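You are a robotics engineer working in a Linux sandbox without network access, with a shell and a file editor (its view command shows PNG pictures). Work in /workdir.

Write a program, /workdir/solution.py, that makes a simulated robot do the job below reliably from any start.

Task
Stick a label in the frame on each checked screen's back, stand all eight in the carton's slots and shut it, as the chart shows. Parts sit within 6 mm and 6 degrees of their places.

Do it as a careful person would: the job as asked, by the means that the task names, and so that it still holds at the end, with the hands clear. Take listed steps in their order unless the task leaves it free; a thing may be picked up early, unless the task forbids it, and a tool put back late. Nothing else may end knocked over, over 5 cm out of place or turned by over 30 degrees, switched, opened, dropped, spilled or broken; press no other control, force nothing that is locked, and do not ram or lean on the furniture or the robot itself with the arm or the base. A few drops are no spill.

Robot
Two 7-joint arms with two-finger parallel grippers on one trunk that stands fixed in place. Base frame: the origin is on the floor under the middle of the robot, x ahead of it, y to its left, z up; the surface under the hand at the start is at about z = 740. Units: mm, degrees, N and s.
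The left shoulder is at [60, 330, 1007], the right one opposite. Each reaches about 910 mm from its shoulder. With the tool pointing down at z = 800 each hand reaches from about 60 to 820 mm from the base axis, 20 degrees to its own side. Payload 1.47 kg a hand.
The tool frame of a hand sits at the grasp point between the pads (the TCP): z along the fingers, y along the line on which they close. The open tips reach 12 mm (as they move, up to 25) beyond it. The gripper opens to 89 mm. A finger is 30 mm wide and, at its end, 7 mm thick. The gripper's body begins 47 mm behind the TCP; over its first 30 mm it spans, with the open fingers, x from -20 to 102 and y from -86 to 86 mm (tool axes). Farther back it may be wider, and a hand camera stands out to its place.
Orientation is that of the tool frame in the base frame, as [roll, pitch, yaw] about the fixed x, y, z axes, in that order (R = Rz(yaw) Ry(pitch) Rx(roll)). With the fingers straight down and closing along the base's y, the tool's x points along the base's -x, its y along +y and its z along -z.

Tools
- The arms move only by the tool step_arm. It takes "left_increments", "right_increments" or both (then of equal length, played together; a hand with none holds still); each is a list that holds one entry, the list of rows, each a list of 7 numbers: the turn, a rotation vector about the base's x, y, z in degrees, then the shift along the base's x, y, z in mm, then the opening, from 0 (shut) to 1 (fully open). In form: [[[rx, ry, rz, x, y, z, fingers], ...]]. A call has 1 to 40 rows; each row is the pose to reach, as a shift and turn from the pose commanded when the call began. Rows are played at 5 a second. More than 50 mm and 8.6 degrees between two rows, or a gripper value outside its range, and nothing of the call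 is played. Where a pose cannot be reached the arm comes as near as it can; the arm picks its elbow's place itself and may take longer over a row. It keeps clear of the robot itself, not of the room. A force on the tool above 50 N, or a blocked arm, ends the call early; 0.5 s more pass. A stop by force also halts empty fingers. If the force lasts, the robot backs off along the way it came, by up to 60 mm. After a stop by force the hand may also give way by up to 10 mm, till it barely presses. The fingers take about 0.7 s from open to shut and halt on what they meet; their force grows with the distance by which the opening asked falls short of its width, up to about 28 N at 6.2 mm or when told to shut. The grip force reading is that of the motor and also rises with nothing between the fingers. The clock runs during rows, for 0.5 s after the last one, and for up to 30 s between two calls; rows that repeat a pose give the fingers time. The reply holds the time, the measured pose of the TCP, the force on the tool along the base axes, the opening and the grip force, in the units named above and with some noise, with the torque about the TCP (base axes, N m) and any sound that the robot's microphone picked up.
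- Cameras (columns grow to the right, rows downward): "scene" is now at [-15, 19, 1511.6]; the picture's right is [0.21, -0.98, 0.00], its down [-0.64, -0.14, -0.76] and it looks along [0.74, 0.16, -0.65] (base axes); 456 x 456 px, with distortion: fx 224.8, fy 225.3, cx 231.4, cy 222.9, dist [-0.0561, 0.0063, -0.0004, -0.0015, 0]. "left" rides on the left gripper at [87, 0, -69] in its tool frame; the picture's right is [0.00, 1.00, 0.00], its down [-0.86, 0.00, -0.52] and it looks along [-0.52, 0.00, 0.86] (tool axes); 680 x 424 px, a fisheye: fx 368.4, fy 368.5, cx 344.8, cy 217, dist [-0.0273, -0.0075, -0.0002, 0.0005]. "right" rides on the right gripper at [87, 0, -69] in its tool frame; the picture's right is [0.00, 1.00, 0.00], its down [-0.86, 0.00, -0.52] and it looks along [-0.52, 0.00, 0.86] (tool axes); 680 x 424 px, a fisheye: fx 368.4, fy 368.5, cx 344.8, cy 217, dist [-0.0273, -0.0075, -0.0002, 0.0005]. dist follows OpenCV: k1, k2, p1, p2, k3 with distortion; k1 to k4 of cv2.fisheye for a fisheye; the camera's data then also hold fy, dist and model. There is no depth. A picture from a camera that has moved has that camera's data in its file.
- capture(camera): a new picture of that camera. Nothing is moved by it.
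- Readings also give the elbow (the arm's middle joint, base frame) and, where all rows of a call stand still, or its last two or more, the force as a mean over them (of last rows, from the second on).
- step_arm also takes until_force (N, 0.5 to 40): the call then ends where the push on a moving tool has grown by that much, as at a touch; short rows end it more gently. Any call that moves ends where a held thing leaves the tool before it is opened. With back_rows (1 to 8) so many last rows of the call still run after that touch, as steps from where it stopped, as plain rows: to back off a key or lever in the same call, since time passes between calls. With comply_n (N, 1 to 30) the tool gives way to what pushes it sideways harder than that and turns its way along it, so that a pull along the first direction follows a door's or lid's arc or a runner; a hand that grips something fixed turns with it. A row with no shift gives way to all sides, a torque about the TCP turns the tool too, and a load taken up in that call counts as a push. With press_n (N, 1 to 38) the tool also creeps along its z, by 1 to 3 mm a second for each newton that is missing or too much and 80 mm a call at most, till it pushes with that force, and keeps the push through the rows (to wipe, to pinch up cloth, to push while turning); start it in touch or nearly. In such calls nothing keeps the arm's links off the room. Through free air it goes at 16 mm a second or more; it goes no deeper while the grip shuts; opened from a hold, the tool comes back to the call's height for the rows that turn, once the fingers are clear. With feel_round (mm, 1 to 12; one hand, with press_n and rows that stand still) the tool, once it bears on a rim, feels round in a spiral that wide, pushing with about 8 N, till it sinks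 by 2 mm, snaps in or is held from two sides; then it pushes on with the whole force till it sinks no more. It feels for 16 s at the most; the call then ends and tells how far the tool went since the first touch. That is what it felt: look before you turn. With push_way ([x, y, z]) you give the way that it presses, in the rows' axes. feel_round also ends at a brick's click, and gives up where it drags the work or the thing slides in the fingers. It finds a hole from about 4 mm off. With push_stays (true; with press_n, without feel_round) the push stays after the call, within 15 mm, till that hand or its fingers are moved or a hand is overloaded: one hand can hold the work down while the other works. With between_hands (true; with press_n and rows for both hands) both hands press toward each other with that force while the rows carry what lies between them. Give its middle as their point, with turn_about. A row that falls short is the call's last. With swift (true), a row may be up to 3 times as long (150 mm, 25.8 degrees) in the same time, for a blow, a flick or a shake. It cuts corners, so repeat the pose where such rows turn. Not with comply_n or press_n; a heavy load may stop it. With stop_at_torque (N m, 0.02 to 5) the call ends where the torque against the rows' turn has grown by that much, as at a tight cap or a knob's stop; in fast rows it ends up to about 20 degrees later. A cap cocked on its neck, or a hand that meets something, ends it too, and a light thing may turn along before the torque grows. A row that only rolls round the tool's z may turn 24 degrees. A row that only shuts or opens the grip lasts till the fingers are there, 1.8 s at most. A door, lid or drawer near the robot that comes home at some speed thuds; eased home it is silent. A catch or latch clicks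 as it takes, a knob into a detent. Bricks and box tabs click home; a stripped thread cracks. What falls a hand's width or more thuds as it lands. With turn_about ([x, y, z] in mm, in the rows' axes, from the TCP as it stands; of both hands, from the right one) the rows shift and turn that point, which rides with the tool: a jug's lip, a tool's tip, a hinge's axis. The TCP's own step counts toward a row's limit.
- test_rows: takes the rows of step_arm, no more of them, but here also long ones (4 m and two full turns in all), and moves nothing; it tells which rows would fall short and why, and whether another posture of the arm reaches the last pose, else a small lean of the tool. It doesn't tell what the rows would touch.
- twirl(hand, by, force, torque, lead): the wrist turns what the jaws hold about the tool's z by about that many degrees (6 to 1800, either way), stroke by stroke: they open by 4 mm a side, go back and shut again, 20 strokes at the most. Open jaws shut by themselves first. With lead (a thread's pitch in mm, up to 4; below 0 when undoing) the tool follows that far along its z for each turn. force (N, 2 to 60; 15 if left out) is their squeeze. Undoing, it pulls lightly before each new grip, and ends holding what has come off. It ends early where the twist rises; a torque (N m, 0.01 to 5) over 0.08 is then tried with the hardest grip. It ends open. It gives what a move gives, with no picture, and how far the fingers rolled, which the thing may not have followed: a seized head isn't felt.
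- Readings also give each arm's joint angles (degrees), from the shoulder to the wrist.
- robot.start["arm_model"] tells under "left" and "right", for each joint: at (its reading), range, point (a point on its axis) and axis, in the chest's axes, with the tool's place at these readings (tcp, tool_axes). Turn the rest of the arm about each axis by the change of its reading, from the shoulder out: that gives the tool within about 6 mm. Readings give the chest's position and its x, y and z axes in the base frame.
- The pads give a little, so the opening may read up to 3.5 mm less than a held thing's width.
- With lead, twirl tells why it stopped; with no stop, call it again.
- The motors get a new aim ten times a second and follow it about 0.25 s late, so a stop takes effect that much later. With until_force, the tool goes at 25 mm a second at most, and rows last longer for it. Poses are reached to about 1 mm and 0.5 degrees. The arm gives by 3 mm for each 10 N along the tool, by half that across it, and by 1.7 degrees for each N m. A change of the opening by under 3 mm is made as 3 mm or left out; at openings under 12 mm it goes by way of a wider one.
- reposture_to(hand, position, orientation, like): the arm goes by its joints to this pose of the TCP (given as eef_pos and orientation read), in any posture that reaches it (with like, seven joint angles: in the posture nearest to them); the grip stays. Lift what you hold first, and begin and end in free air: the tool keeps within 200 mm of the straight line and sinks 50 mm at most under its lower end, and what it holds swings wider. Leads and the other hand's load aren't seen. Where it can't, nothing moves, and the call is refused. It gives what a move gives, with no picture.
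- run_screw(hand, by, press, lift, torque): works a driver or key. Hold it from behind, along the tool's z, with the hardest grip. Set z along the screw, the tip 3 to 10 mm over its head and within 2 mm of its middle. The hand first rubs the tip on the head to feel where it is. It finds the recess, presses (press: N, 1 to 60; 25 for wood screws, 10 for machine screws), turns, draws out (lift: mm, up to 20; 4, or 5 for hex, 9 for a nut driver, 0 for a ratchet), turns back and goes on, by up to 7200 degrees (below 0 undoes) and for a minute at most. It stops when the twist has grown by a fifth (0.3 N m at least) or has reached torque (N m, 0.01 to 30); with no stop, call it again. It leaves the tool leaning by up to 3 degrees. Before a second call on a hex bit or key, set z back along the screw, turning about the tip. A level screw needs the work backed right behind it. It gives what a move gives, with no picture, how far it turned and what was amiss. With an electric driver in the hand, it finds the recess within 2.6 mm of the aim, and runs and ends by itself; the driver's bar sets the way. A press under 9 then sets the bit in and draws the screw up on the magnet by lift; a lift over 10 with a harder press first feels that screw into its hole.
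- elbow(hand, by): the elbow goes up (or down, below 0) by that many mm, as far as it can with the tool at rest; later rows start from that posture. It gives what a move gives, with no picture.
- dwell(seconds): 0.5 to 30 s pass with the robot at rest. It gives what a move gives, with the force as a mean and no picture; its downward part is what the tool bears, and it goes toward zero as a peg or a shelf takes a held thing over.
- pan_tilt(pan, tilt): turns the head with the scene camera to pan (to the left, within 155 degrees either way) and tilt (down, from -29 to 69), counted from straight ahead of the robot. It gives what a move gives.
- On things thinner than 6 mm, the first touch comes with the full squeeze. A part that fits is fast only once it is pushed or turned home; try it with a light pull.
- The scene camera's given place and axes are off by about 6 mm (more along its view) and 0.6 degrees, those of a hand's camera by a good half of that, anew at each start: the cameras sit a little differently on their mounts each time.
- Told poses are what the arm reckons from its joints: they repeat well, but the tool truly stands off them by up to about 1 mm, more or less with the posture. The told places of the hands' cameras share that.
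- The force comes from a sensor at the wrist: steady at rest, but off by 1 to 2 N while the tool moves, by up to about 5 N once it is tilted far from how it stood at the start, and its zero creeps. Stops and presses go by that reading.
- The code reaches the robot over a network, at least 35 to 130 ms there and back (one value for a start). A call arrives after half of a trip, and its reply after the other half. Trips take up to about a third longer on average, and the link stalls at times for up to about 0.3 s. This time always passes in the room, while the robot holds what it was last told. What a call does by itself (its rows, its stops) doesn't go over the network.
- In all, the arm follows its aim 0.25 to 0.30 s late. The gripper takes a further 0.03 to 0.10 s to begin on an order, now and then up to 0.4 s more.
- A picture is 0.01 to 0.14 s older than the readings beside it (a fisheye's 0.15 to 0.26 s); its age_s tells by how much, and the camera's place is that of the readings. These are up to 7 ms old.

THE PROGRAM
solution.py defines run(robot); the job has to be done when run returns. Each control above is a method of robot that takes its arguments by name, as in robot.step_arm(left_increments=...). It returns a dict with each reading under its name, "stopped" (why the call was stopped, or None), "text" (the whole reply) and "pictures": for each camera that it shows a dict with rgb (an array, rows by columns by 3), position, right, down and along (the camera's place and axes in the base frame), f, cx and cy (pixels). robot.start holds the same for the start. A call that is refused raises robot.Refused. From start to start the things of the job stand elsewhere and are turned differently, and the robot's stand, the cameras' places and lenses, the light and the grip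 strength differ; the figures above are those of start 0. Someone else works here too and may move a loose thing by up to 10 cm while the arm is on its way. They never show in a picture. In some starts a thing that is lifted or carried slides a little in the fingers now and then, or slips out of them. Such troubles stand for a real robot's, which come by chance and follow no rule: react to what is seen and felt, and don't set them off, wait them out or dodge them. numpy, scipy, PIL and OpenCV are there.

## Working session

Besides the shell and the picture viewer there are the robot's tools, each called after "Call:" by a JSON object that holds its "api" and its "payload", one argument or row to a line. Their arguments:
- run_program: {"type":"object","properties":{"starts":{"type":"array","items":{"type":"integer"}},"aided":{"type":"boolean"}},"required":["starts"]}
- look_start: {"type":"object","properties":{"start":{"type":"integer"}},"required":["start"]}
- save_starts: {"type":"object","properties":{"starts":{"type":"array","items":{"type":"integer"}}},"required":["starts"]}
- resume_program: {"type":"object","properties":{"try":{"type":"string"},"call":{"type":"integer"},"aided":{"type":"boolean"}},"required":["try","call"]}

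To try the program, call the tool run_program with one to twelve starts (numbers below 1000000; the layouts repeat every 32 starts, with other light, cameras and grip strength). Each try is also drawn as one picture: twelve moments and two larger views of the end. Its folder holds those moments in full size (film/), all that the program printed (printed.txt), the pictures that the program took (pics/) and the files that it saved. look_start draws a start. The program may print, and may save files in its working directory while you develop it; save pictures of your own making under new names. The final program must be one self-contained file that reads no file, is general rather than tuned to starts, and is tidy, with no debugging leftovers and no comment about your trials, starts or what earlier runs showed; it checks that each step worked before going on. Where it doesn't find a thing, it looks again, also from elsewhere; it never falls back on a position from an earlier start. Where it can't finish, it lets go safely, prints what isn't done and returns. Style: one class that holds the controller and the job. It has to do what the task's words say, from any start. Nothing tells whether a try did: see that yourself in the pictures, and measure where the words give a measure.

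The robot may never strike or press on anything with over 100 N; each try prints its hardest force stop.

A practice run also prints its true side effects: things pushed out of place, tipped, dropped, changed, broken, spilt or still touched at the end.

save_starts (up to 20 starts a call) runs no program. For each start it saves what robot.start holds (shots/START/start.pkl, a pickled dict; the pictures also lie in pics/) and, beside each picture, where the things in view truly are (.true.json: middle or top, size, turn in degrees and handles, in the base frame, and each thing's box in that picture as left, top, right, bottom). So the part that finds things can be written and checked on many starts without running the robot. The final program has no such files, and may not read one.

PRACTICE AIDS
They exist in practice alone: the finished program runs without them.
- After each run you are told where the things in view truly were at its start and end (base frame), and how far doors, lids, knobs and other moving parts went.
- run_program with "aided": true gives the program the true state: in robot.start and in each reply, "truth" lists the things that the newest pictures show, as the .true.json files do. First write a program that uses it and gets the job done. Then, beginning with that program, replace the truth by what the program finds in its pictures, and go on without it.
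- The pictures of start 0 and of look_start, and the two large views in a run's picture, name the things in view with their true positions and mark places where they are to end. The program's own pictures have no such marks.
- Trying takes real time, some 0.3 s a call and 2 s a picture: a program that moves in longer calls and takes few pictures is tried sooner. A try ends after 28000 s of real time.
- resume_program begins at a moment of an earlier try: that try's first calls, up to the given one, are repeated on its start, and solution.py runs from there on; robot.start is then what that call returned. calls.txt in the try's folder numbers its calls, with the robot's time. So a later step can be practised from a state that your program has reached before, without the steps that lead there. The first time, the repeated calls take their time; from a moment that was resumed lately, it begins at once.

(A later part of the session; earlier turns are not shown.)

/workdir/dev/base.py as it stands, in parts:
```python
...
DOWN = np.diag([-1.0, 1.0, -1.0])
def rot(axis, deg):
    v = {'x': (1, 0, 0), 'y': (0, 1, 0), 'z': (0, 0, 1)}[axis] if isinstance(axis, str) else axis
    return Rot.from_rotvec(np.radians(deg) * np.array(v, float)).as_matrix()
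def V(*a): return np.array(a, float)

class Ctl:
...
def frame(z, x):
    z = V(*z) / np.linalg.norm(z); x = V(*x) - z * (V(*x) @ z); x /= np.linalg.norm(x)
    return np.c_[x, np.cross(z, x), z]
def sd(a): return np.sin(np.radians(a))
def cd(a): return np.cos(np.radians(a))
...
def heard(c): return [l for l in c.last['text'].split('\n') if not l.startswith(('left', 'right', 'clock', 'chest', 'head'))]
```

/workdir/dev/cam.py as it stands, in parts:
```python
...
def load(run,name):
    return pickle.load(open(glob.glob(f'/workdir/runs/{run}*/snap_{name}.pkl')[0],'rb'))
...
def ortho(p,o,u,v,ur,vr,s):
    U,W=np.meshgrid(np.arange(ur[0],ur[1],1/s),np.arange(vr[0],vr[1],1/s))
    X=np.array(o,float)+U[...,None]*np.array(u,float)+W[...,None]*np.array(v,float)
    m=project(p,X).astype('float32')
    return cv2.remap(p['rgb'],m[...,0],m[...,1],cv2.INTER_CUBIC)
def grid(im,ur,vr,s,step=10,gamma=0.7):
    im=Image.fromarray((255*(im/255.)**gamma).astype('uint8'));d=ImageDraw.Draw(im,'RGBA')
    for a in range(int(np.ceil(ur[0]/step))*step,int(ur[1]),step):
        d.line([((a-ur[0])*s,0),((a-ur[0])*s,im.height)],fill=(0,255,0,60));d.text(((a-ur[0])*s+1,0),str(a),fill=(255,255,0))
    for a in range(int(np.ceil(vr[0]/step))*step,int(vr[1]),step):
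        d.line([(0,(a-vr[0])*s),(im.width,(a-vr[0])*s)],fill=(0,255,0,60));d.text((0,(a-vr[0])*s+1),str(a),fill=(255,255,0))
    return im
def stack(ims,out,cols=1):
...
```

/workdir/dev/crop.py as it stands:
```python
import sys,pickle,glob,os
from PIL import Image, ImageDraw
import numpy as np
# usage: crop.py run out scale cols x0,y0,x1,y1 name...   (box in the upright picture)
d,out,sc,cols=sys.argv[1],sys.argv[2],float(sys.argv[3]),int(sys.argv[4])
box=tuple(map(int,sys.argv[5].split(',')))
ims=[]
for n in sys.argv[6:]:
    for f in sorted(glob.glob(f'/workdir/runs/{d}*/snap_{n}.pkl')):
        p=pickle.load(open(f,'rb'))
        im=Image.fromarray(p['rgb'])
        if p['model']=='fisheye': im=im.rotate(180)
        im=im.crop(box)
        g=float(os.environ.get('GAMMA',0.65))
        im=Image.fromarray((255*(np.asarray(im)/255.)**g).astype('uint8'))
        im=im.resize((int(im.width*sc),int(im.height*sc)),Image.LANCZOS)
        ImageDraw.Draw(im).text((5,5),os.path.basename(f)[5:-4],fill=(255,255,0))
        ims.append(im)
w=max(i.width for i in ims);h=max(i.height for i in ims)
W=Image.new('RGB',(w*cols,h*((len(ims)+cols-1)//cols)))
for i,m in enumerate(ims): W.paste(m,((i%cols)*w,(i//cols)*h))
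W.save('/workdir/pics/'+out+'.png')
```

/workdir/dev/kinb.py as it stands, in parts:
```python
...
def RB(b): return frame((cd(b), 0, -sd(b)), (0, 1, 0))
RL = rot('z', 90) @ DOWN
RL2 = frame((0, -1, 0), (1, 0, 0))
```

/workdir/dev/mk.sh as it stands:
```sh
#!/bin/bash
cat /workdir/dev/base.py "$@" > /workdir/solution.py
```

```bash
cd /workdir/dev; cat > p2.py <<'EOF'
SHOULDER = V(60, 330, 1007)
def reach(p, R):
    v = p - SHOULDER; a = v @ R[:, 2]
    return np.hypot(a - 247, np.linalg.norm(v - a * R[:, 2]) - 76)
def run(robot):
    c = Ctl(robot)
    T = robot.start['truth']; T = T['things'] if isinstance(T, dict) else T
    lab = [t['centre'] for t in T if 'label' in t['name']]; scr = [t['centre'] for t in T if 'checked' in t['name']]
    px, py = lab[0][0] - 77, scr[0][1] - 280
    print('pad', px, py)
    d = 8; depth = 10
    F = V(430, -60, 930)
    def near(name, X):
        T = c.last.get('truth') or []; T = T['things'] if isinstance(T, dict) else T
        L = [t for t in T if name in t['name']]
        if not L: return None
        t = min(L, key=lambda t: np.linalg.norm(V(*t['centre']) - X))
        return (np.round(V(*t['centre']) - X).astype(int).tolist(), t.get('yaw'), t.get('tilt'))
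    def q(h): return [round(a) for a in c.last[h + '_joint angles']]
    def go(**k):
        r = c.go(quiet=True, **k)
        if r or heard(c): print('!!', r, heard(c))
    def rep(h, p, R, like):
        c.last = c.r.reposture_to(hand=h, position=[float(a) for a in p], orientation=[float(a) for a in Rot.from_matrix(R).as_euler('xyz', degrees=True)], like=[float(a) for a in like])
        c.cmd[h] = c.pose(h)
        if heard(c): print('!!', heard(c))
    def snap(h, n): c.snap(h, n); c.last['truth'] = pickle.load(open(f'snap_{n}.pkl', 'rb')).get('truth')
    go(left=[(None, None, 0.45)], right=[(None, None, 0.45)], hold=2)
    snap('left', 'calL'); snap('right', 'calR')
    go(left=[(None, None, 0.18)], right=[(None, None, 24 / 88.8)])
    rep('left', V(px + 60, py + 280, 1000), RL, [10, 10, -10, 120, 0, 60, -95])
    go(left=[((px + 130, py + 5, 960), RL)], hold=1); snap('left', 'carton')
    go(left=[((px + 60, py + 280, 960), RL)])
    zoff = 0
    for i in range(8):
        X = V(px + 146 + 52.5 - 15 * i, py, 818.5)
        def hold(o, Rs, a):
            R = Rs @ rot('y', a)
            return (o + depth * Rs[:, 2] - 22.8 * R[:, 2], R)
        al = next((a for a in range(0, 35, 5) if reach(*hold(X + V(0, 0, 90), RL, a)) < 630), 35)
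        S = V(px - 5 + 30 * i, py + 280, 820.5)
        N = V(px + 57, py - 402 + 32 * i, 815.3)
        go(left=[(*hold(S + V(-40, -10, 70), RL, 0), 0.18)], hold=1); snap('left', f'rack{i}')
        rep('right', N + V(0, 0, 130), RB(45), [95, -45, -80, 150, -130, 40, 20])
        qr = q('right')
        go(right=[(N + V(-13, 0, 60), RB(45), 24 / 88.8)], left=[hold(S + V(0, 0, 40), RL, al)], hold=1); snap('right', f'lab{i}')
        go(right=[(N + V(-13, 0, 18.5), None)], left=[hold(S, RL, al)], mm=10, hold=1)
        go(right=[(N + V(-2.5, 0, 18.5), None), (N + V(1.3, 0, 38.7), None)], left=[(None, None, 0)], mm=4, hold=1)
        qq = q('right'), q('left')
        go(right=[(None, None, 0)], hold=1)
        w = c.last['left_width'], c.last['right_width']
        go(right=[(N + V(0, 0, 130), None)], left=[hold(S + V(0, 0, 100), RL, al)], mm=15)
        rep('right', F + V(-10, 0, 105), RB(45), [130, -45, -70, 140, -90, 65, 10])
        O = F + V(0, 27.5, -1.5)
        go(left=[hold(O + V(20, 190, 20), rot('z', 45) @ RL, al), hold(O + V(0, 50, 0), RL2, al), hold(O, RL2, al)])
        def pose(b, w, th, dx=0, dz=0):
            R = RB(b)
            E = F + V(20 - 40 * cd(th) + dx, 0, 40 * sd(th) + dz + zoff)
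            return (E + (d - 23.2) * R[:, 2] + w / 2 * R[:, 1], R, w / 88.8)
        go(right=[pose(45, 0, 45, 0, 25)], hold=1)
        snap('right', f'frame{i}'); snap('left', f'held{i}')
        print(i, 'al', al, 'w', w, qr, qq, q('left'), q('right'), 'screen', near('checked', F + V(0, -10, -1.5)), 'label', near('label', F + V(5.9, 0, 39.4)))
        go(right=[pose(45, 0, 45, 0, 0.3)], mm=6, hold=1)
        go(right=[(None, None, 14 / 88.8)], hold=1)
        go(right=[pose(45, 14, 30), pose(45, 14, 24), pose(45, 14, 17), pose(60, 14, 16), pose(70, 14, 14.5), pose(80, 14, 14, -.5), pose(90, 14, 13, -1.0), pose(90, 14, 12, -1.0, -1.5)], mm=3, deg=5, hold=2)
        f = c.last['right_mean force']
        go(right=[pose(90, 14, 12, -1.0, 15), (F + V(0, -35, 70), RB(90), 24 / 88.8)], mm=15, hold=1)
        snap('right', f'done{i}')
        print('  press', f, 'label', near('label', F), 'screen', near('checked', F + V(0, -10, -1.5)), q('right'))
        go(right=[((F[0], -200, 1020), None)])
        go(left=[hold(V(F[0] + 30, (py + 60) / 2 + 30, 960), RL, al), hold(V(min(X[0], px + 120), py, 930), RL, al), hold(X + V(0, 0, 90), RL, al)], hold=1)
        snap('left', f'over{i}')
        print('  over', near('checked', X + V(0, 0, 90 - 37.5)), q('left'))
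        up = (12 if i == 0 else 5) + 15 * sd(al)
        go(left=[hold(X + V(0, 0, up), RL, al)], mm=8, hold=2)
        f = c.last['left_mean force']
        go(left=[(None, None, 9 / 88.8)], hold=2)
        f2 = c.last['left_mean force']
        go(left=[hold(X + V(0, 0, 40), RL, al), hold(V(min(X[0] - 20, px + 130), py, 930), RL, 0)], mm=15, hold=1)
        snap('left', f'in{i}')
        print('  in', f, f2, near('checked', X - V(0, 0, 37.5)), 't', c.last['clock'])
        go(left=[((px + 60, py + 280, 960), RL)])
    c.snap('scene', 'end')
EOF
./mk.sh kinb.py p2.py
```

```text
(no output)
```

Call:
{"api": "run_program", "payload": {
  "starts": [12,13],
  "aided": true
}}

```text
start 12: the program crashed; ended at 105 s after 58 calls; force stops 1, the hardest at 50 N; side effects: lcd is still touched; lcd label is still touched; picture: runs/017_start12/film.png
truly, at the start (base frame, mm): checked screen middle [355.0, 380.0, 783.0], turned 0.0 degrees; stock label middle [437.0, -78.0, 815.0], turned -90.0 degrees; checked screen middle [385.0, 380.0, 783.0], turned 0.0 degrees; stock label middle [437.0, -110.0, 815.0], turned -90.0 degrees; checked screen middle [415.0, 380.0, 783.0], turned 0.0 degrees; stock label middle [437.0, -142.0, 815.0], turned -90.0 degrees; checked screen middle [445.0, 380.0, 783.0], turned 0.0 degrees; stock label middle [437.0, -174.0, 815.0], turned -90.0 degrees; checked screen middle [475.0, 380.0, 783.0], turned 0.0 degrees; stock label middle [437.0, -206.0, 815.0], turned -90.0 degrees; checked screen middle [505.0, 380.0, 783.0], turned 0.0 degrees; stock label middle [437.0, -238.0, 815.0], turned -90.0 degrees; checked screen middle [535.0, 380.0, 783.0], turned 0.0 degrees; stock label middle [437.0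, -270.0, 815.0], turned -90.0 degrees; checked screen middle [565.0, 380.0, 783.0], turned 0.0 degrees; stock label middle [437.0, -302.0, 815.0], turned -90.0 degrees
truly, at the end (base frame, mm): checked screen middle [355.0, 377.0, 783.0], turned 89.0 degrees; stock label middle [437.0, -78.0, 815.0], turned -90.0 degrees; checked screen middle [546.0, 100.0, 830.0], turned 91.0 degrees; stock label middle [437.0, -110.0, 815.0], turned -90.0 degrees; checked screen middle [415.0, 380.0, 783.0], turned 0.0 degrees; stock label middle [437.0, -142.0, 815.0], turned -90.0 degrees; checked screen middle [445.0, 380.0, 783.0], turned 0.0 degrees; stock label middle [437.0, -174.0, 815.0], turned -90.0 degrees; checked screen middle [475.0, 380.0, 783.0], turned 0.0 degrees; stock label middle [437.0, -206.0, 815.0], turned -90.0 degrees; checked screen middle [505.0, 380.0, 783.0], turned 0.0 degrees; stock label middle [437.0, -238.0, 815.0], turned -90.0 degrees; checked screen middle [535.0, 380.0, 783.0], turned 0.0 degrees; stock label middle [543.0, 98.0, 833.0], turned 118.0 degrees; checked screen middle [565.0, 380.0, 783.0], turned 0.0 degrees; stock label middle [343.0, -91.0, 740.0], turned 91.0 degrees
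pad 360.0 100.0
!! stopped in row 7 (left hand): the held thing left the tool; the commanded pose is now the measured one ['stopped in row 7 (left hand): the held thing left the tool; the commanded pose is now the measured one']
0 al 0 w (2.9, 0.4) [34, -53, -42, 171, -86, 26, -26] ([53, -39, -65, 167, -130, 26, 13], [-8, -20, -2, 162, -2, 38, -99]) [-2, 18, 20, 137, 103, 78, -66] [112, -40, -51, 145, -82, 69, 11] screen ([-15, 450, -146], 0.0, 90) label ([-2, -1, 0], -90.0, 45)
  press [-0.07, -0.02, 0.13] label ([-12, -46, 32], -90.0, 89) screen ([-15, 450, -146], 0.0, 90) [125, -46, -71, 116, -43, 84, -23]
  over ([6, 280, -88], 0.0, 90) [9, 18, 18, 103, -6, 60, -61]
  in [0.28, -0.37, -0.13] [-0.18, -0.34, 0.32] ([6, 280, 2], 0.0, 90) t 59.9
1 al 0 w (2.9, 0.8) [64, -72, -54, 170, -96, 58, -17] ([69, -63, -78, 171, -124, 52, -2], [-8, -14, -1, 156, 0, 37, -98]) [-5, 18, 22, 137, 102, 77, -66] [112, -40, -52, 144, -82, 69, 12] screen ([1, 1, 0], -90.0, 180) label ([2, 0, -3], -88.0, 45)
  press [0.22, -0.57, 5.05] label ([1, -2, 0], -90.0, 1) screen ([1, 1, 0], -90.0, 179) [126, -46, -71, 116, -43, 85, -23]
!! None ['heard: thud']
  over ([0, 3, -3], 85.0, 90) [7, 16, 20, 106, -6, 59, -60]
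!! stopped in row 12 (left hand): the force on the tool passed its limit at 50 N (the readings are from after the stop); the commanded pose is now the measured one ['stops so far: 1, the hardest at 50 N', 'stopped in row 12 (left hand): the force on the tool passed its limit at 50 N (the readings are from after the stop); the commanded pose is now the measured one']
Traceback (most recent call last):
  File "solution.py", line 205, in run
    f = c.last['left_mean force']
        ~~~~~~^^^^^^^^^^^^^^^^^^^
KeyError: 'left_mean force'

start 13: the program crashed; ended at 240 s after 137 calls; force stops 0; side effects: lcd is still touched; picture: runs/017_start13/film.png
truly, at the start (base frame, mm): checked screen middle [505.0, 280.0, 783.0], turned 0.0 degrees; stock label middle [587.0, -178.0, 815.0], turned -90.0 degrees; checked screen middle [535.0, 280.0, 783.0], turned 0.0 degrees; stock label middle [587.0, -210.0, 815.0], turned -90.0 degrees; checked screen middle [565.0, 280.0, 783.0], turned 0.0 degrees; stock label middle [587.0, -242.0, 815.0], turned -90.0 degrees; checked screen middle [595.0, 280.0, 783.0], turned 0.0 degrees; stock label middle [587.0, -274.0, 815.0], turned -90.0 degrees; checked screen middle [625.0, 280.0, 783.0], turned 0.0 degrees; stock label middle [587.0, -306.0, 815.0], turned -90.0 degrees; checked screen middle [655.0, 280.0, 783.0], turned 0.0 degrees; stock label middle [587.0, -338.0, 815.0], turned -90.0 degrees; checked screen middle [685.0, 280.0, 783.0], turned 0.0 degrees; stock label middle [587.0, -370.0, 815.0], turned -90.0 degrees; checked screen middle [715.0, 280.0, 783.0], turned 0.0 degrees; stock label middle [587.0, -402.0, 815.0], turned -90.0 degrees
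truly, at the end (base frame, mm): checked screen middle [708.0, 0.0, 781.0], turned 179.0 degrees; stock label middle [587.0, -178.0, 815.0], turned -90.0 degrees; checked screen middle [694.0, -1.0, 781.0], turned 180.0 degrees; stock label middle [587.0, -210.0, 815.0], turned -90.0 degrees; checked screen middle [678.0, 0.0, 781.0], turned 0.0 degrees; stock label middle [587.0, -242.0, 815.0], turned -90.0 degrees; checked screen middle [663.0, 0.0, 781.0], turned 180.0 degrees; stock label middle [510.0, -72.0, 744.0], turned 104.0 degrees; checked screen middle [625.0, 1.0, 894.0], turned 173.0 degrees; stock label middle [662.0, -1.0, 791.0], turned -91.0 degrees; checked screen middle [655.0, 280.0, 783.0], turned 0.0 degrees; checked screen middle [685.0, 280.0, 783.0], turned 0.0 degrees; checked screen middle [715.0, 280.0, 783.0], turned 0.0 degrees; slotted screen carton left dust flap middle [653.0, 104.0, 837.0], turned to 142.0 degrees (shut 0.0, open 150.0); slotted screen carton right dust flap middle [653.0, -103.0, 837.0], turned to 142.0 degrees (shut 0.0, open 150.0); slotted screen carton lid middle [767.0, 0.0, 877.0], turned to 129.5 degrees (shut 0.0, open 175.0)
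truly, parts that move: slotted screen carton right dust flap turns from 0 (shut) to 150 (open) degrees: 142 at the start, 142 to 142 on the way, 142 at the end; slotted screen carton left dust flap turns from 0 (shut) to 150 (open) degrees: 142 at the start, 142 to 142 on the way, 142 at the end; slotted screen carton lid turns from 0 (shut) to 175 (open) degrees: 129.5 at the start, 129.5 to 129.5 on the way, 129.5 at the end
0.45, -0.23, -0.33] [-0.61, -0.19, 0.07] ([0, -1, 0], 180.0, 90) t 105.8
2 al 10 w (2.8, 0.4) [75, -32, -80, 140, -97, 19, -18] ([93, -42, -100, 139, -126, 26, 2], [26, 19, -26, 118, 25, 47, -106]) [48, 13, -28, 146, 121, 84, -68] [112, -40, -52, 144, -82, 69, 11] screen ([0, 1, 0], -90.0, 180) label ([0, 0, 0], -92.0, 45)
  press [-1.26, -0.81, 2.66] label ([2, 0, -1], -90.0, 0) screen ([0, 1, 0], -90.0, 180) [125, -46, -71, 116, -43, 84, -23]
  over ([0, 1, 0], 49.0, 90) [36, 50, -23, 54, 28, 76, -75]
  in [-0.44, 0.06, -0.2] [-0.51, 0.09, 0.34] ([0, 0, 0], 179.0, 90) t 154.5
3 al 5 w (2.8, 0.4) [79, -32, -78, 140, -99, 23, -12] ([98, -40, -100, 139, -125, 29, 5], [35, 26, -34, 111, 25, 50, -104]) [60, 19, -42, 142, 117, 91, -63] [112, -40, -52, 144, -82, 69, 11] screen ([0, 1, 0], -90.0, 180) label ([0, 1, 0], -90.0, 45)
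  press [-0.16, -0.66, 2.92] label ([0, 0, -1], -89.0, 0) screen ([0, 1, -2], -90.0, 180) [125, -46, -71, 116, -44, 85, -23]
  over ([0, 0, 0], -127.0, 90) [46, 53, -39, 54, 36, 80, -76]
  in [-0.17, -0.03, -0.13] [-0.33, 0.19, 0.3] ([0, 0, 0], 180.0, 90) t 200.9
4 al 0 w (2.8, 0.4) [84, -32, -78, 140, -98, 27, -9] ([103, -38, -100, 139, -124, 32, 10], [46, 38, -48, 102, 33, 56, -106]) [121, -84, -96, 142, 45, 11, -46] [112, -40, -52, 144, -82, 69, 12] screen ([-1, 1, -2], -90.0, 180) label ([0, 0, 1], -91.0, 45)
  press [-1.22, 0.17, 2.09] label ([80, -12, -186], 104.0, 20) screen ([0, 1, -2], -90.0, 180) [125, -46, -71, 116, -43, 84, -23]
t=239.6 left p=[626.0, 2.1, 943.6] o=[179.9, 0.0, -90.0] err=[-22.5   2.1  22.3],0.1 F=[-0.1, 0.3, -0.5] T=[-0.03, -0.04, 0.0] w=2.8 ff=24.6 q=[175.3, -64.3, -99.3, 60.4, -63.1, 95.0, -35.2] 
Traceback (most recent call last):
  File "solution.py", line 200, in run
    go(left=[hold(V(F[0] + 30, (py + 60) / 2 + 30, 960), RL, al), hold(V(min(X[0], px + 120), py, 930), RL, al), hold(X + V(0, 0, 90), RL, al)], hold=1)
    ~~^^^^^^^^^^^^^^^^^^^^^^^^^^^^^^^^^^^^^^^^^^^^^^^^^^^^^^^^^^^^^^^^^^^^^^^^^^^^^^^^^^^^^^^^^^^^^^^^^^^^^^^^^^^^^^^^^^^^^^^^^^^^^^^^^^^^^^^^^^^^^^^^^^
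  File "solution.py", line 150, in go
    r = c.go(quiet=True, **k)
  File "solution.py", line 58, in go
    s.show(h); raise RuntimeError('fell short')
               ^^^^^^^^^^^^^^^^^^^^^^^^^^^^^^^^
RuntimeError: fell short
```

```bash
cd /workdir; head -9 runs/017_start13/printed.txt | cut -c1-330; cat runs/017_start12/calls.txt | sed -n 8,20p; python3 dev/crop.py 017_start12 out 0.75 3 0,0,680,424 rack0 rack1 lab1 frame1 held1 done1 over1 carton calL
```

```text
pad 510.0 0.0
0 al 25 w (2.8, 0.4) [69, -29, -86, 139, -92, 10, -30] ([86, -45, -103, 137, -126, 22, -8], [-5, 10, 0, 131, 35, 47, -121]) [20, 6, 9, 153, 142, 73, -78] [112, -40, -51, 144, -82, 69, 12] screen ([0, 2, 0], -90.0, 180) label ([0, 0, 1], -89.0, 45)
  press [0.24, -1.89, 3.11] label ([3, -1, -1], -89.0, 0) screen ([1, 1, 0], -90.0, 180) [126, -46, -71, 116, -43, 85, -23]
  over ([0, 0, 1], 131.0, 90) [17, 50, 4, 56, 22, 67, -78]
  in [-0.67, -0.72, -0.11] [-0.72, -0.73, 0.32] ([0, 0, 0], 0.0, 90) t 57.8
1 al 15 w (2.8, 0.4) [71, -30, -83, 140, -96, 14, -22] ([89, -44, -102, 138, -126, 24, -3], [13, 13, -13, 126, 26, 45, -109]) [35, 10, -12, 148, 126, 78, -71] [112, -40, -52, 144, -82, 69, 11] screen ([0, 1, 0], -90.0, 180) label ([1, -1, 1], -90.0, 45)
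  press [-0.21, -0.79, 3.42] label ([4, 0, 0], -90.0, 0) screen ([0, 0, 0], -90.0, 180) [126, -46, -71, 116, -43, 85, -23]
  over ([0, -1, 0], -125.0, 90) [28, 51, -11, 52, 23, 73, -74]
  in [-0.45, -0.23, -0.33] [-0.61, -0.19, 0.07] ([0, -1, 0], 180.0, 90) t 105.8
8 11.7 s step_arm
9 13.2 s step_arm
10 13.4 s capture
11 16.6 s reposture_to
12 18.7 s step_arm
13 18.9 s capture
14 20.8 s step_arm
15 23.4 s step_arm
16 24.7 s step_arm
17 26.6 s step_arm
18 29.0 s reposture_to
19 34.1 s step_arm
20 35.4 s step_arm
```

View /workdir/pics/out.png

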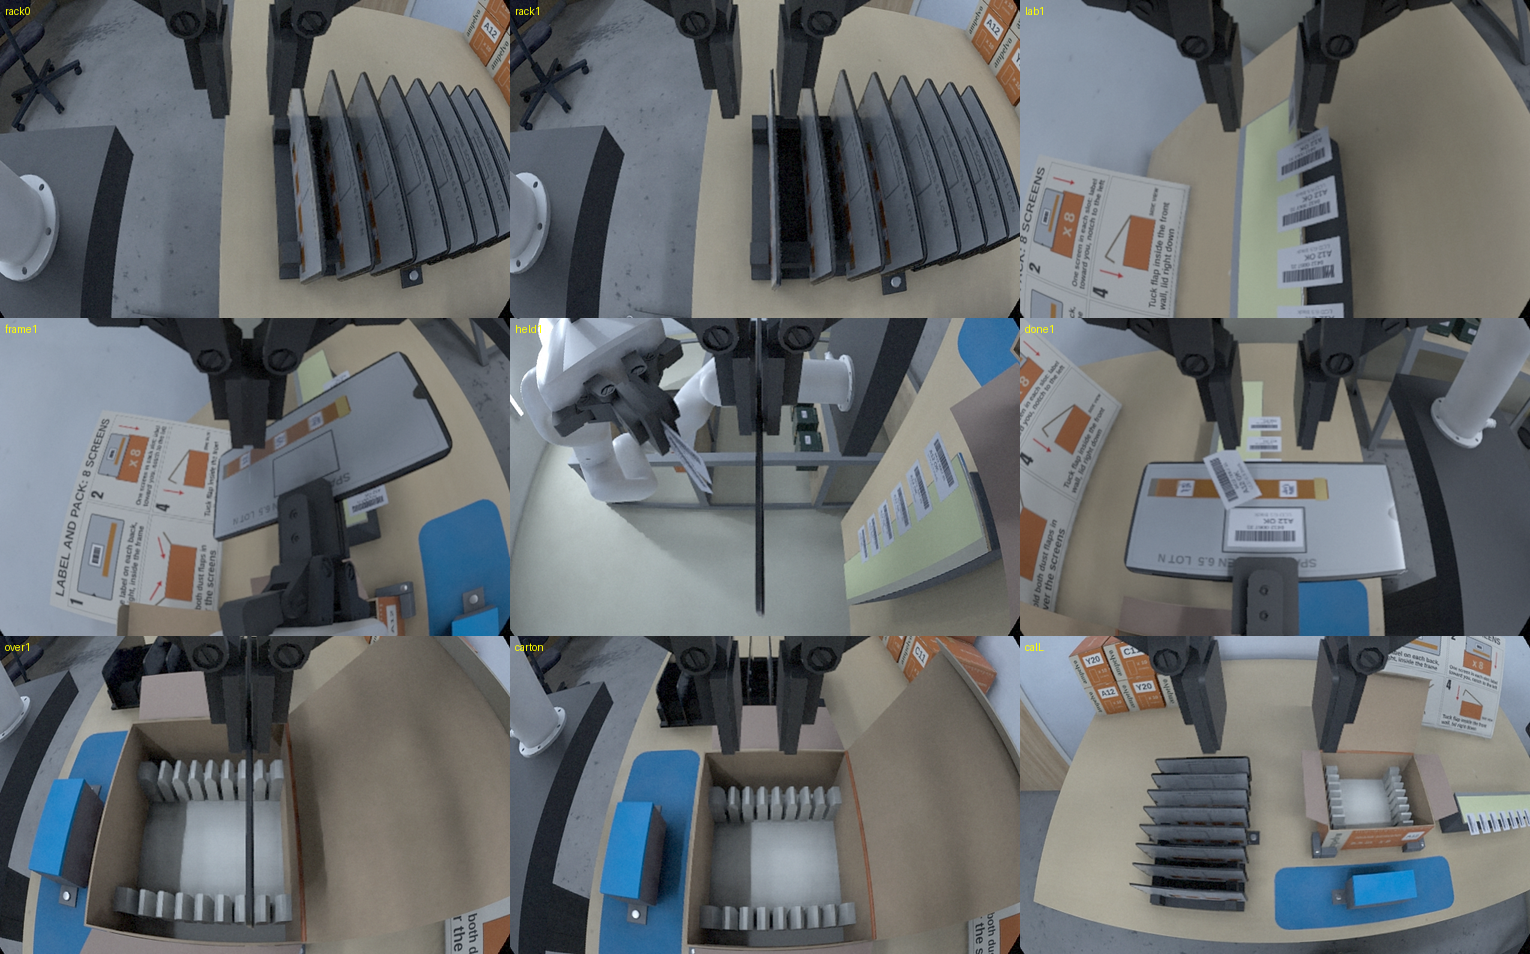

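```bash
cd /workdir; python3 - <<'EOF'
import pickle,glob
seen={}
for f in sorted(glob.glob('runs/01[2-7]*/snap_*.pkl')):
    p=pickle.load(open(f,'rb'));T=p.get('truth') or []
    T=T['things'] if isinstance(T,dict) else T
    for t in T:
        if 'screen' not in t['name'] or 'carton' in t['name']:
            if t['name'] not in seen: seen[t['name']]=1;print(f,{k:v for k,v in t.items() if k!='box'})
EOF
sed -n 1,200p runs/017_start12/printed.txt | head -0; ls runs/017_start12
```

```text
runs/012_start0/snap_done.pkl {'name': 'stock label', 'centre': [461.0, 48.0, 920.0], 'size': [22.0, 40.0, 0.0], 'yaw': -90.0, 'tilt': 0, 'foot_top_z': [920.0, 920.0]}
runs/012_start0/snap_over.pkl {'name': 'slotted screen carton lid', 'centre': [700.0, 150.0, 887.0], 'handles': [[725.0, 150.0, 949.0]], 'moves': 'turns', 'axis': [0.0, 1.0, 0.0], 'pivot': [674.0, 150.0, 825.0], 'now': 112.0, 'shut_open': [0.0, 175.0]}
runs/012_start0/snap_over.pkl {'name': 'slotted screen carton tuck flap', 'centre': [716.0, 150.0, 956.0], 'moves': 'turns', 'axis': [0.0, 1.0, 0.0], 'pivot': [725.0, 150.0, 950.0], 'now': 18.0, 'shut_open': [4.0, 90.0]}
runs/014_start0/snap_done1.pkl {'name': 'slotted screen carton right dust flap', 'centre': [605.0, 46.0, 837.0], 'handles': [[606.0, 31.0, 848.0]], 'moves': 'turns', 'axis': [1.0, 0.0, 0.0], 'pivot': [606.0, 63.0, 824.0], 'now': 142.0, 'shut_open': [0.0, 150.0]}
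runs/014_start0/snap_done1.pkl {'name': 'slotted screen carton', 'centre': [606.0, 150.0, 781.0], 'size': [174.0, 138.0, 83.0], 'yaw': -90.0, 'tilt': 0, 'foot_top_z': [740.0, 823.0]}
runs/014_start0/snap_done2.pkl {'name': 'slotted screen carton left dust flap', 'centre': [605.0, 254.0, 837.0], 'handles': [[606.0, 269.0, 848.0]], 'moves': 'turns', 'axis': [-1.0, 0.0, 0.0], 'pivot': [606.0, 237.0, 824.0], 'now': 142.1, 'shut_open': [0.0, 150.0]}
calls.txt
film
film.png
pics
printed.txt
snap_calL.pkl
snap_calR.pkl
snap_carton.pkl
snap_done0.pkl
snap_done1.pkl
snap_frame0.pkl
snap_frame1.pkl
snap_held0.pkl
snap_held1.pkl
snap_in0.pkl
snap_lab0.pkl
snap_lab1.pkl
snap_over0.pkl
snap_over1.pkl
snap_rack0.pkl
snap_rack1.pkl
solution.py
```

```bash
cd /workdir/dev; cat > v1.py <<'EOF'
from cam import *
import json
ims=[]
for i in (1,4,9,11,13,14):
    s=pickle.load(open(f'/workdir/shots/{i}/start.pkl','rb'))
    T=json.load(open(glob.glob(f'/workdir/shots/{i}/pics/*scene.true.json')[0]));T=T['things'] if isinstance(T,dict) else T
    px=[t['centre'] for t in T if 'label' in t['name']][0][0]-77;py=[t['centre'] for t in T if 'checked' in t['name']][0][1]-280
    p=s['pictures']['scene']
    im=ortho(p,(px,py,740),(0,-1,0),(-1,0,0),(-700,600),(-650,100),.55)
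    ims.append(grid(im,(-700,600),(-650,100),.55,100))
stack(ims,'out',2)
EOF
python3 v1.py
```

```text
(no output)
```

View /workdir/pics/out.png

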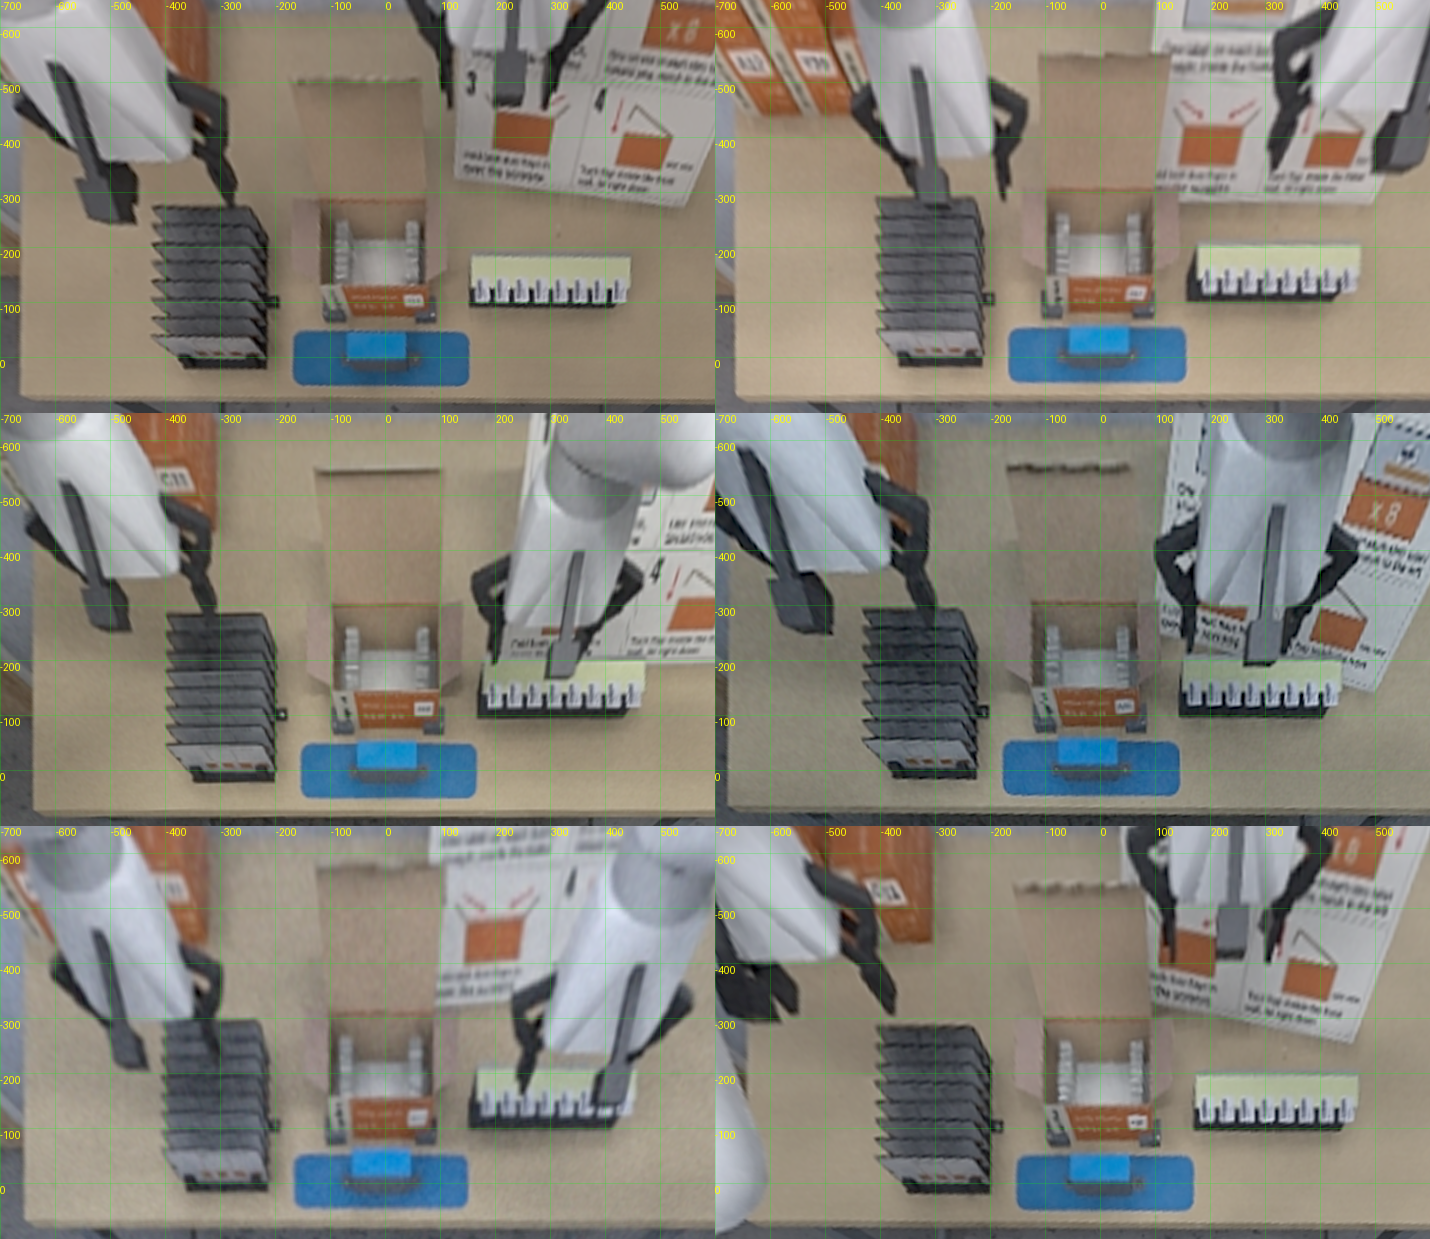

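```bash
cd /workdir/dev; cat > clo.py <<'EOF'
def aim(az, pitch, x):
    return frame((cd(az) * cd(pitch), sd(az) * cd(pitch), -sd(pitch)), x)
def tipat(p, R, g=0): return (p - 22.8 * R[:, 2], R, g)
class X(Ctl):
    def q(s, h): return [round(a) for a in s.last[h + '_joint angles']]
    def mv(s, **k):
        r = s.go(quiet=True, **k)
        if r or heard(s): print('!!', r, heard(s))
        return r
    def rep(s, h, p, R, like):
        s.last = s.r.reposture_to(hand=h, position=[float(a) for a in p], orientation=[float(a) for a in Rot.from_matrix(R).as_euler('xyz', degrees=True)], like=[float(a) for a in like])
        s.cmd[h] = s.pose(h)
        if heard(s): print('!!', heard(s))
    def note(s, tag, cam='right'):
        s.snap(cam, tag)
        T = pickle.load(open(f'snap_{tag}.pkl', 'rb'))['truth']; T = T['things'] if isinstance(T, dict) else T
        print(tag, {t['name'][22:27]: t.get('now', t['centre']) for t in T if 'carton' in t['name']}, 'L', s.last.get('left_mean force'), 'R', s.last.get('right_mean force'))
EOF
cat > e14.py <<'EOF'
def run(robot):
    c = X(robot)
    C = V(606, 150, 824)
    c.mv(left=[(None, None, 0)], right=[(None, None, 0)])
    def flap(side, y, z):
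        R = frame((0.35, -side * 0.4, -0.85), (-1, 0, 0))
        return tipat(C + V(-40, side * (87 + y), z), R)
    def arc(side):
        return [flap(side, 52, 12), flap(side, 30, 14), flap(side, 15, 22)] + [flap(side, -33 * cd(a) + 6.3, 33 * sd(a) + 4) for a in (90, 75, 60, 45, 30, 15, 5)]
    c.mv(left=[flap(1, 52, 120)], right=[((480, -30, 1000), DOWN), flap(-1, 52, 120)])
    c.mv(left=[flap(1, 52, 12)], right=[flap(-1, 52, 12)], mm=25)
    c.mv(left=arc(1), right=arc(-1), mm=8, hold=2); c.note('fold')
    print(c.q('left'), c.q('right'))
    c.mv(left=[flap(1, 0, 70), flap(1, 90, 110)], right=[flap(-1, 0, 70), (C + V(-130, -90, 110), RB(45))], hold=1); c.note('folded')
    H = C + V(68, 0, 1)
    def lid(a, r=90, y=62):
        t = np.clip((a - 30) / 130, 0, 1)
        R = aim(-90 + 20 * t, 50 - 35 * t, (0, 0, 1))
        return tipat(H + V(-r * cd(a), y, r * sd(a)), R)
    p, R, _ = lid(165, 85, 130)
    c.mv(left=[(V(C[0], C[1] + 220, 960), rot('z', 90) @ DOWN), (p + V(0, 0, 70), R), (p, R)]); print(c.q('left'))
    c.mv(left=[lid(165, 85)], mm=20, hold=2); c.note('behind'); print(c.q('left'))
    for a in (120, 90, 60, 45, 30, 20):
        c.mv(left=[lid(x) for x in np.arange(a + 30 if a > 50 else a + 10, a - 1, -5.)], hold=2); c.note(f'lid{a}')
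    print(c.q('left'))
    c.mv(left=[lid(x) for x in (30, 45, 60, 75, 90)], hold=2); c.note('back')
EOF
./mk.sh kinb.py clo.py e14.py
```

```text
(no output)
```

Call:
{"api": "run_program", "payload": {
  "starts": [0],
  "aided": true
}}

```text
start 0: the program ran to its end; ended at 37 s after 24 calls; force stops 0; side effects: none; picture: runs/018_start0/film.png
truly, at the start (base frame, mm): checked screen middle [455.0, 430.0, 783.0], turned 0.0 degrees; stock label middle [537.0, -28.0, 815.0], turned -90.0 degrees; checked screen middle [485.0, 430.0, 783.0], turned 0.0 degrees; stock label middle [537.0, -60.0, 815.0], turned -90.0 degrees; checked screen middle [515.0, 430.0, 783.0], turned 0.0 degrees; stock label middle [537.0, -92.0, 815.0], turned -90.0 degrees; checked screen middle [545.0, 430.0, 783.0], turned 0.0 degrees; stock label middle [537.0, -124.0, 815.0], turned -90.0 degrees; checked screen middle [575.0, 430.0, 783.0], turned 0.0 degrees; stock label middle [537.0, -156.0, 815.0], turned -90.0 degrees; checked screen middle [605.0, 430.0, 783.0], turned 0.0 degrees; stock label middle [537.0, -188.0, 815.0], turned -90.0 degrees; checked screen middle [635.0, 430.0, 783.0], turned 0.0 degrees; stock label middle [537.0, -220.0, 815.0], turned -90.0 degrees; checked screen middle [665.0, 430.0, 783.0], turned 0.0 degrees; stock label middle [537.0, -252.0, 815.0], turned -90.0 degrees
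truly, at the end (base frame, mm): checked screen middle [455.0, 430.0, 783.0], turned 0.0 degrees; stock label middle [537.0, -28.0, 815.0], turned -90.0 degrees; checked screen middle [485.0, 430.0, 783.0], turned 0.0 degrees; stock label middle [537.0, -60.0, 815.0], turned -90.0 degrees; checked screen middle [515.0, 430.0, 783.0], turned 0.0 degrees; stock label middle [537.0, -92.0, 815.0], turned -90.0 degrees; checked screen middle [545.0, 430.0, 783.0], turned 0.0 degrees; stock label middle [537.0, -124.0, 815.0], turned -90.0 degrees; checked screen middle [575.0, 430.0, 783.0], turned 0.0 degrees; stock label middle [537.0, -156.0, 815.0], turned -90.0 degrees; checked screen middle [605.0, 430.0, 783.0], turned 0.0 degrees; stock label middle [537.0, -188.0, 815.0], turned -90.0 degrees; checked screen middle [635.0, 430.0, 783.0], turned 0.0 degrees; stock label middle [537.0, -220.0, 815.0], turned -90.0 degrees; checked screen middle [665.0, 430.0, 783.0], turned 0.0 degrees; stock label middle [537.0, -252.0, 815.0], turned -90.0 degrees
fold {} L [-0.39, -0.58, 0.3] R [-0.16, 0.17, 0.09]
[107, -45, -105, 135, -56, 19, -134] [33, 28, 8, 114, 15, 7, -151]
folded {} L None R None
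[123, -86, -107, 81, 1, 46, -98]
behind {} L [-1.05, -1.96, 0.33] R [-0.01, 0.03, 0.01]
[126, -86, -106, 87, 0, 37, -96]
lid120 {} L [-0.8, -1.76, 0.19] R [-0.05, 0.0, -0.08]
lid90 {} L [-0.79, -1.33, 0.38] R [-0.01, 0.03, -0.04]
lid60 {} L [-0.36, -0.97, 0.54] R [-0.02, 0.04, -0.03]
lid45 {} L [-0.52, -1.16, 0.23] R [0.03, 0.04, -0.01]
lid30 {} L [-0.6, -0.78, 0.42] R [0.01, 0.09, -0.04]
lid20 {} L [-0.48, -1.11, 0.38] R [0.02, 0.09, -0.05]
[116, -51, -108, 113, -11, 47, -84]
back {} L [-0.43, -1.16, 0.41] R [0.02, 0.09, 0.07]
```

```bash
cd /workdir; python3 dev/crop.py 018 out 0.7 3 0,0,680,424 fold folded behind lid120 lid90 lid60 lid45 lid20 back; python3 -c "
import pickle
print([t['name'] for t in pickle.load(open('runs/018_start0/snap_lid45.pkl','rb'))['truth']])"
```

```text
['checked screen', 'stock label', 'checked screen', 'stock label', 'checked screen', 'stock label', 'checked screen', 'stock label', 'checked screen', 'stock label', 'checked screen', 'stock label', 'checked screen', 'stock label', 'checked screen', 'stock label']
```

View /workdir/pics/out.png

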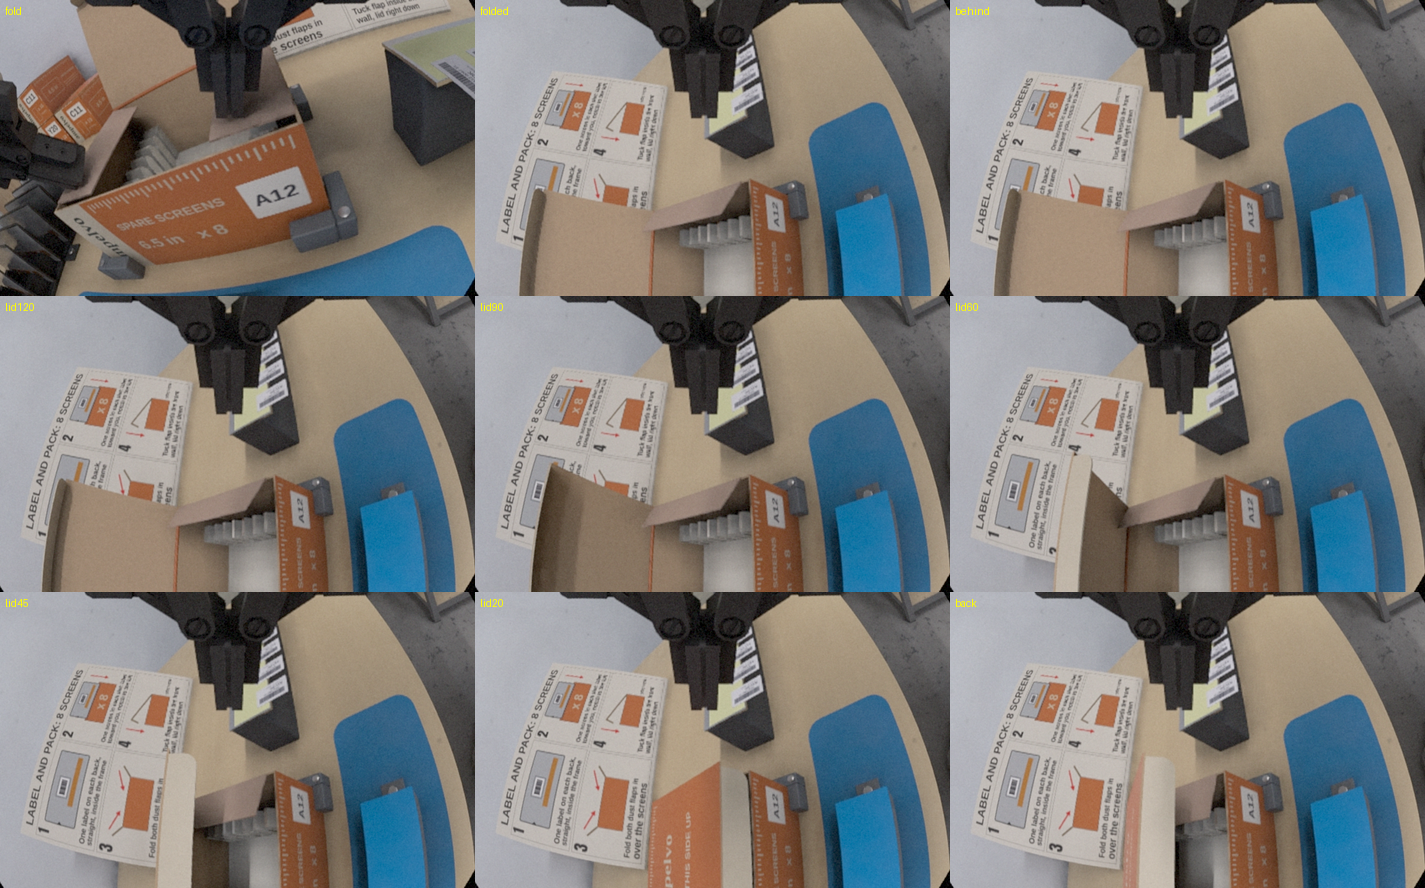

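```bash
cd /workdir/dev; cat > v1.py <<'EOF'
from cam import *
ims=[]
p=load('017_start12','calL');a=np.radians(142);C=np.array([506,100,824.])
ims.append(grid(ortho(p,C+(0,-87,0),(1,0,0),(0,np.cos(a),np.sin(a)),(-80,80),(-10,55),4.5),(-80,80),(-10,55),4.5))
p=load('017_start12','carton')
ims.append(grid(ortho(p,C+(0,87,0),(1,0,0),(0,-np.cos(a),np.sin(a)),(-80,80),(-10,55),4.5),(-80,80),(-10,55),4.5))
p=load('014_start0','done1');C=np.array([606,150,824.])
ims.append(grid(ortho(p,C+(0,-87,0),(1,0,0),(0,np.cos(a),np.sin(a)),(-80,80),(-10,55),4.5),(-80,80),(-10,55),4.5))
p=load('018','fold');a=np.radians(4)
ims.append(grid(ortho(p,C+(0,-87,0),(1,0,0),(0,np.cos(a),np.sin(a)),(-80,80),(-10,55),4.5),(-80,80),(-10,55),4.5))
stack(ims,'out',2)
EOF
python3 v1.py
```

```text
(no output)
```

View /workdir/pics/out.png

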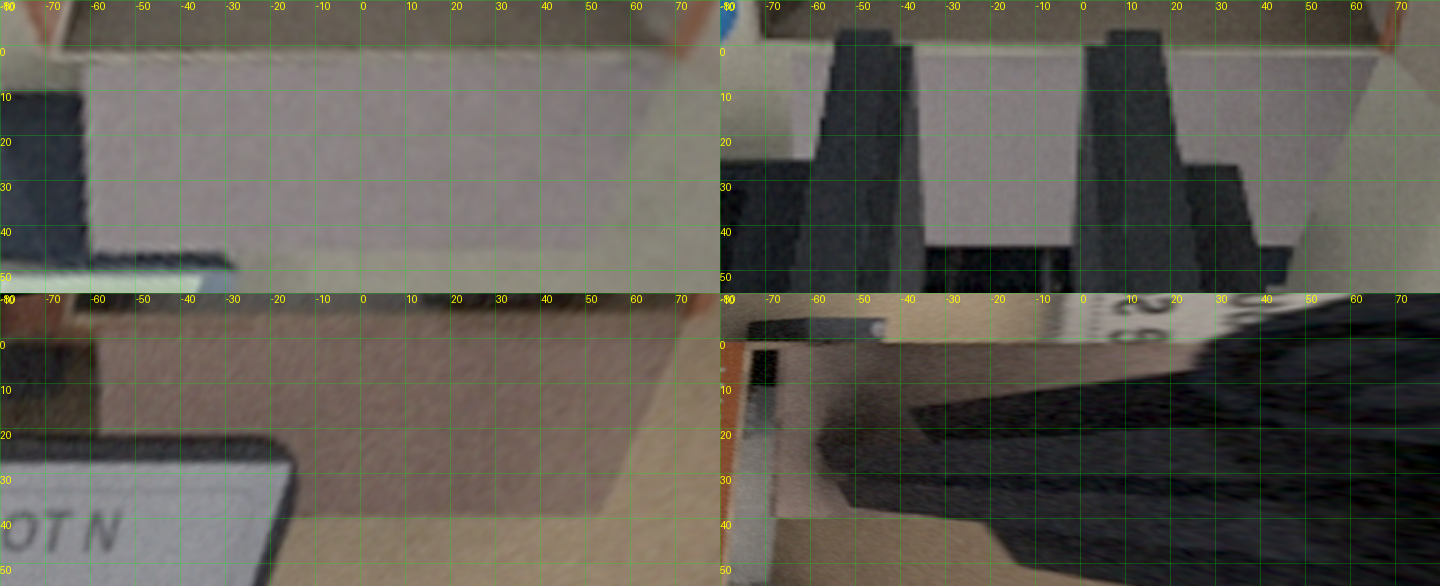

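```bash
cd /workdir/dev; tail -4 ../runs/018_start0/calls.txt; cat > e15.py <<'EOF'
def run(robot):
    c = X(robot); c.grip = {'left': 0, 'right': 0}
    robot.pan_tilt(pan=0, tilt=-29); robot.capture(camera='scene'); c.snap('left', 'l')
    C = V(606, 150, 824); H = C + V(68, 0, 1)
    RLid = aim(-90, 50, (0, 0, 1))
    def lid(a): return tipat(H + V(-100, 62, 0.6 + 100 * np.tan(np.radians(a)) + 11 * cd(50) + 6.3 * sd(a)), RLid)
    def edge(x, z): return tipat(V(C[0] - 67.5 + x, C[1] - 45, z) - 6.3 * RB(45)[:, 1], RB(45))
    c.mv(left=[lid(13)], right=[edge(-30, 870), edge(-25, 836)], hold=2); c.note('a')
    c.mv(right=[edge(-12, 836), edge(2.5, 836)], mm=4, hold=2); c.note('b')
    for a, z in ((10.5, 833), (9, 831), (7.5, 830), (6, 829.5)):
        c.mv(left=[lid(a)], right=[edge(2.5, z)], mm=2, hold=3); c.note(f'c{a}')
    c.mv(right=[edge(-15, 835)], mm=5, hold=2); c.note('d')
    for a in (4, 2, 1, 0, -1):
        c.mv(left=[lid(a)], mm=2, hold=3); c.note(f'e{a}')
    c.mv(left=[lid(25)], mm=10, hold=5); c.note('f')
    robot.dwell(seconds=10); c.note('g')
EOF
./mk.sh kinb.py clo.py e15.py
```

```text
21 34.8 s step_arm
22 34.9 s capture
23 37.0 s step_arm
24 37.1 s capture
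```

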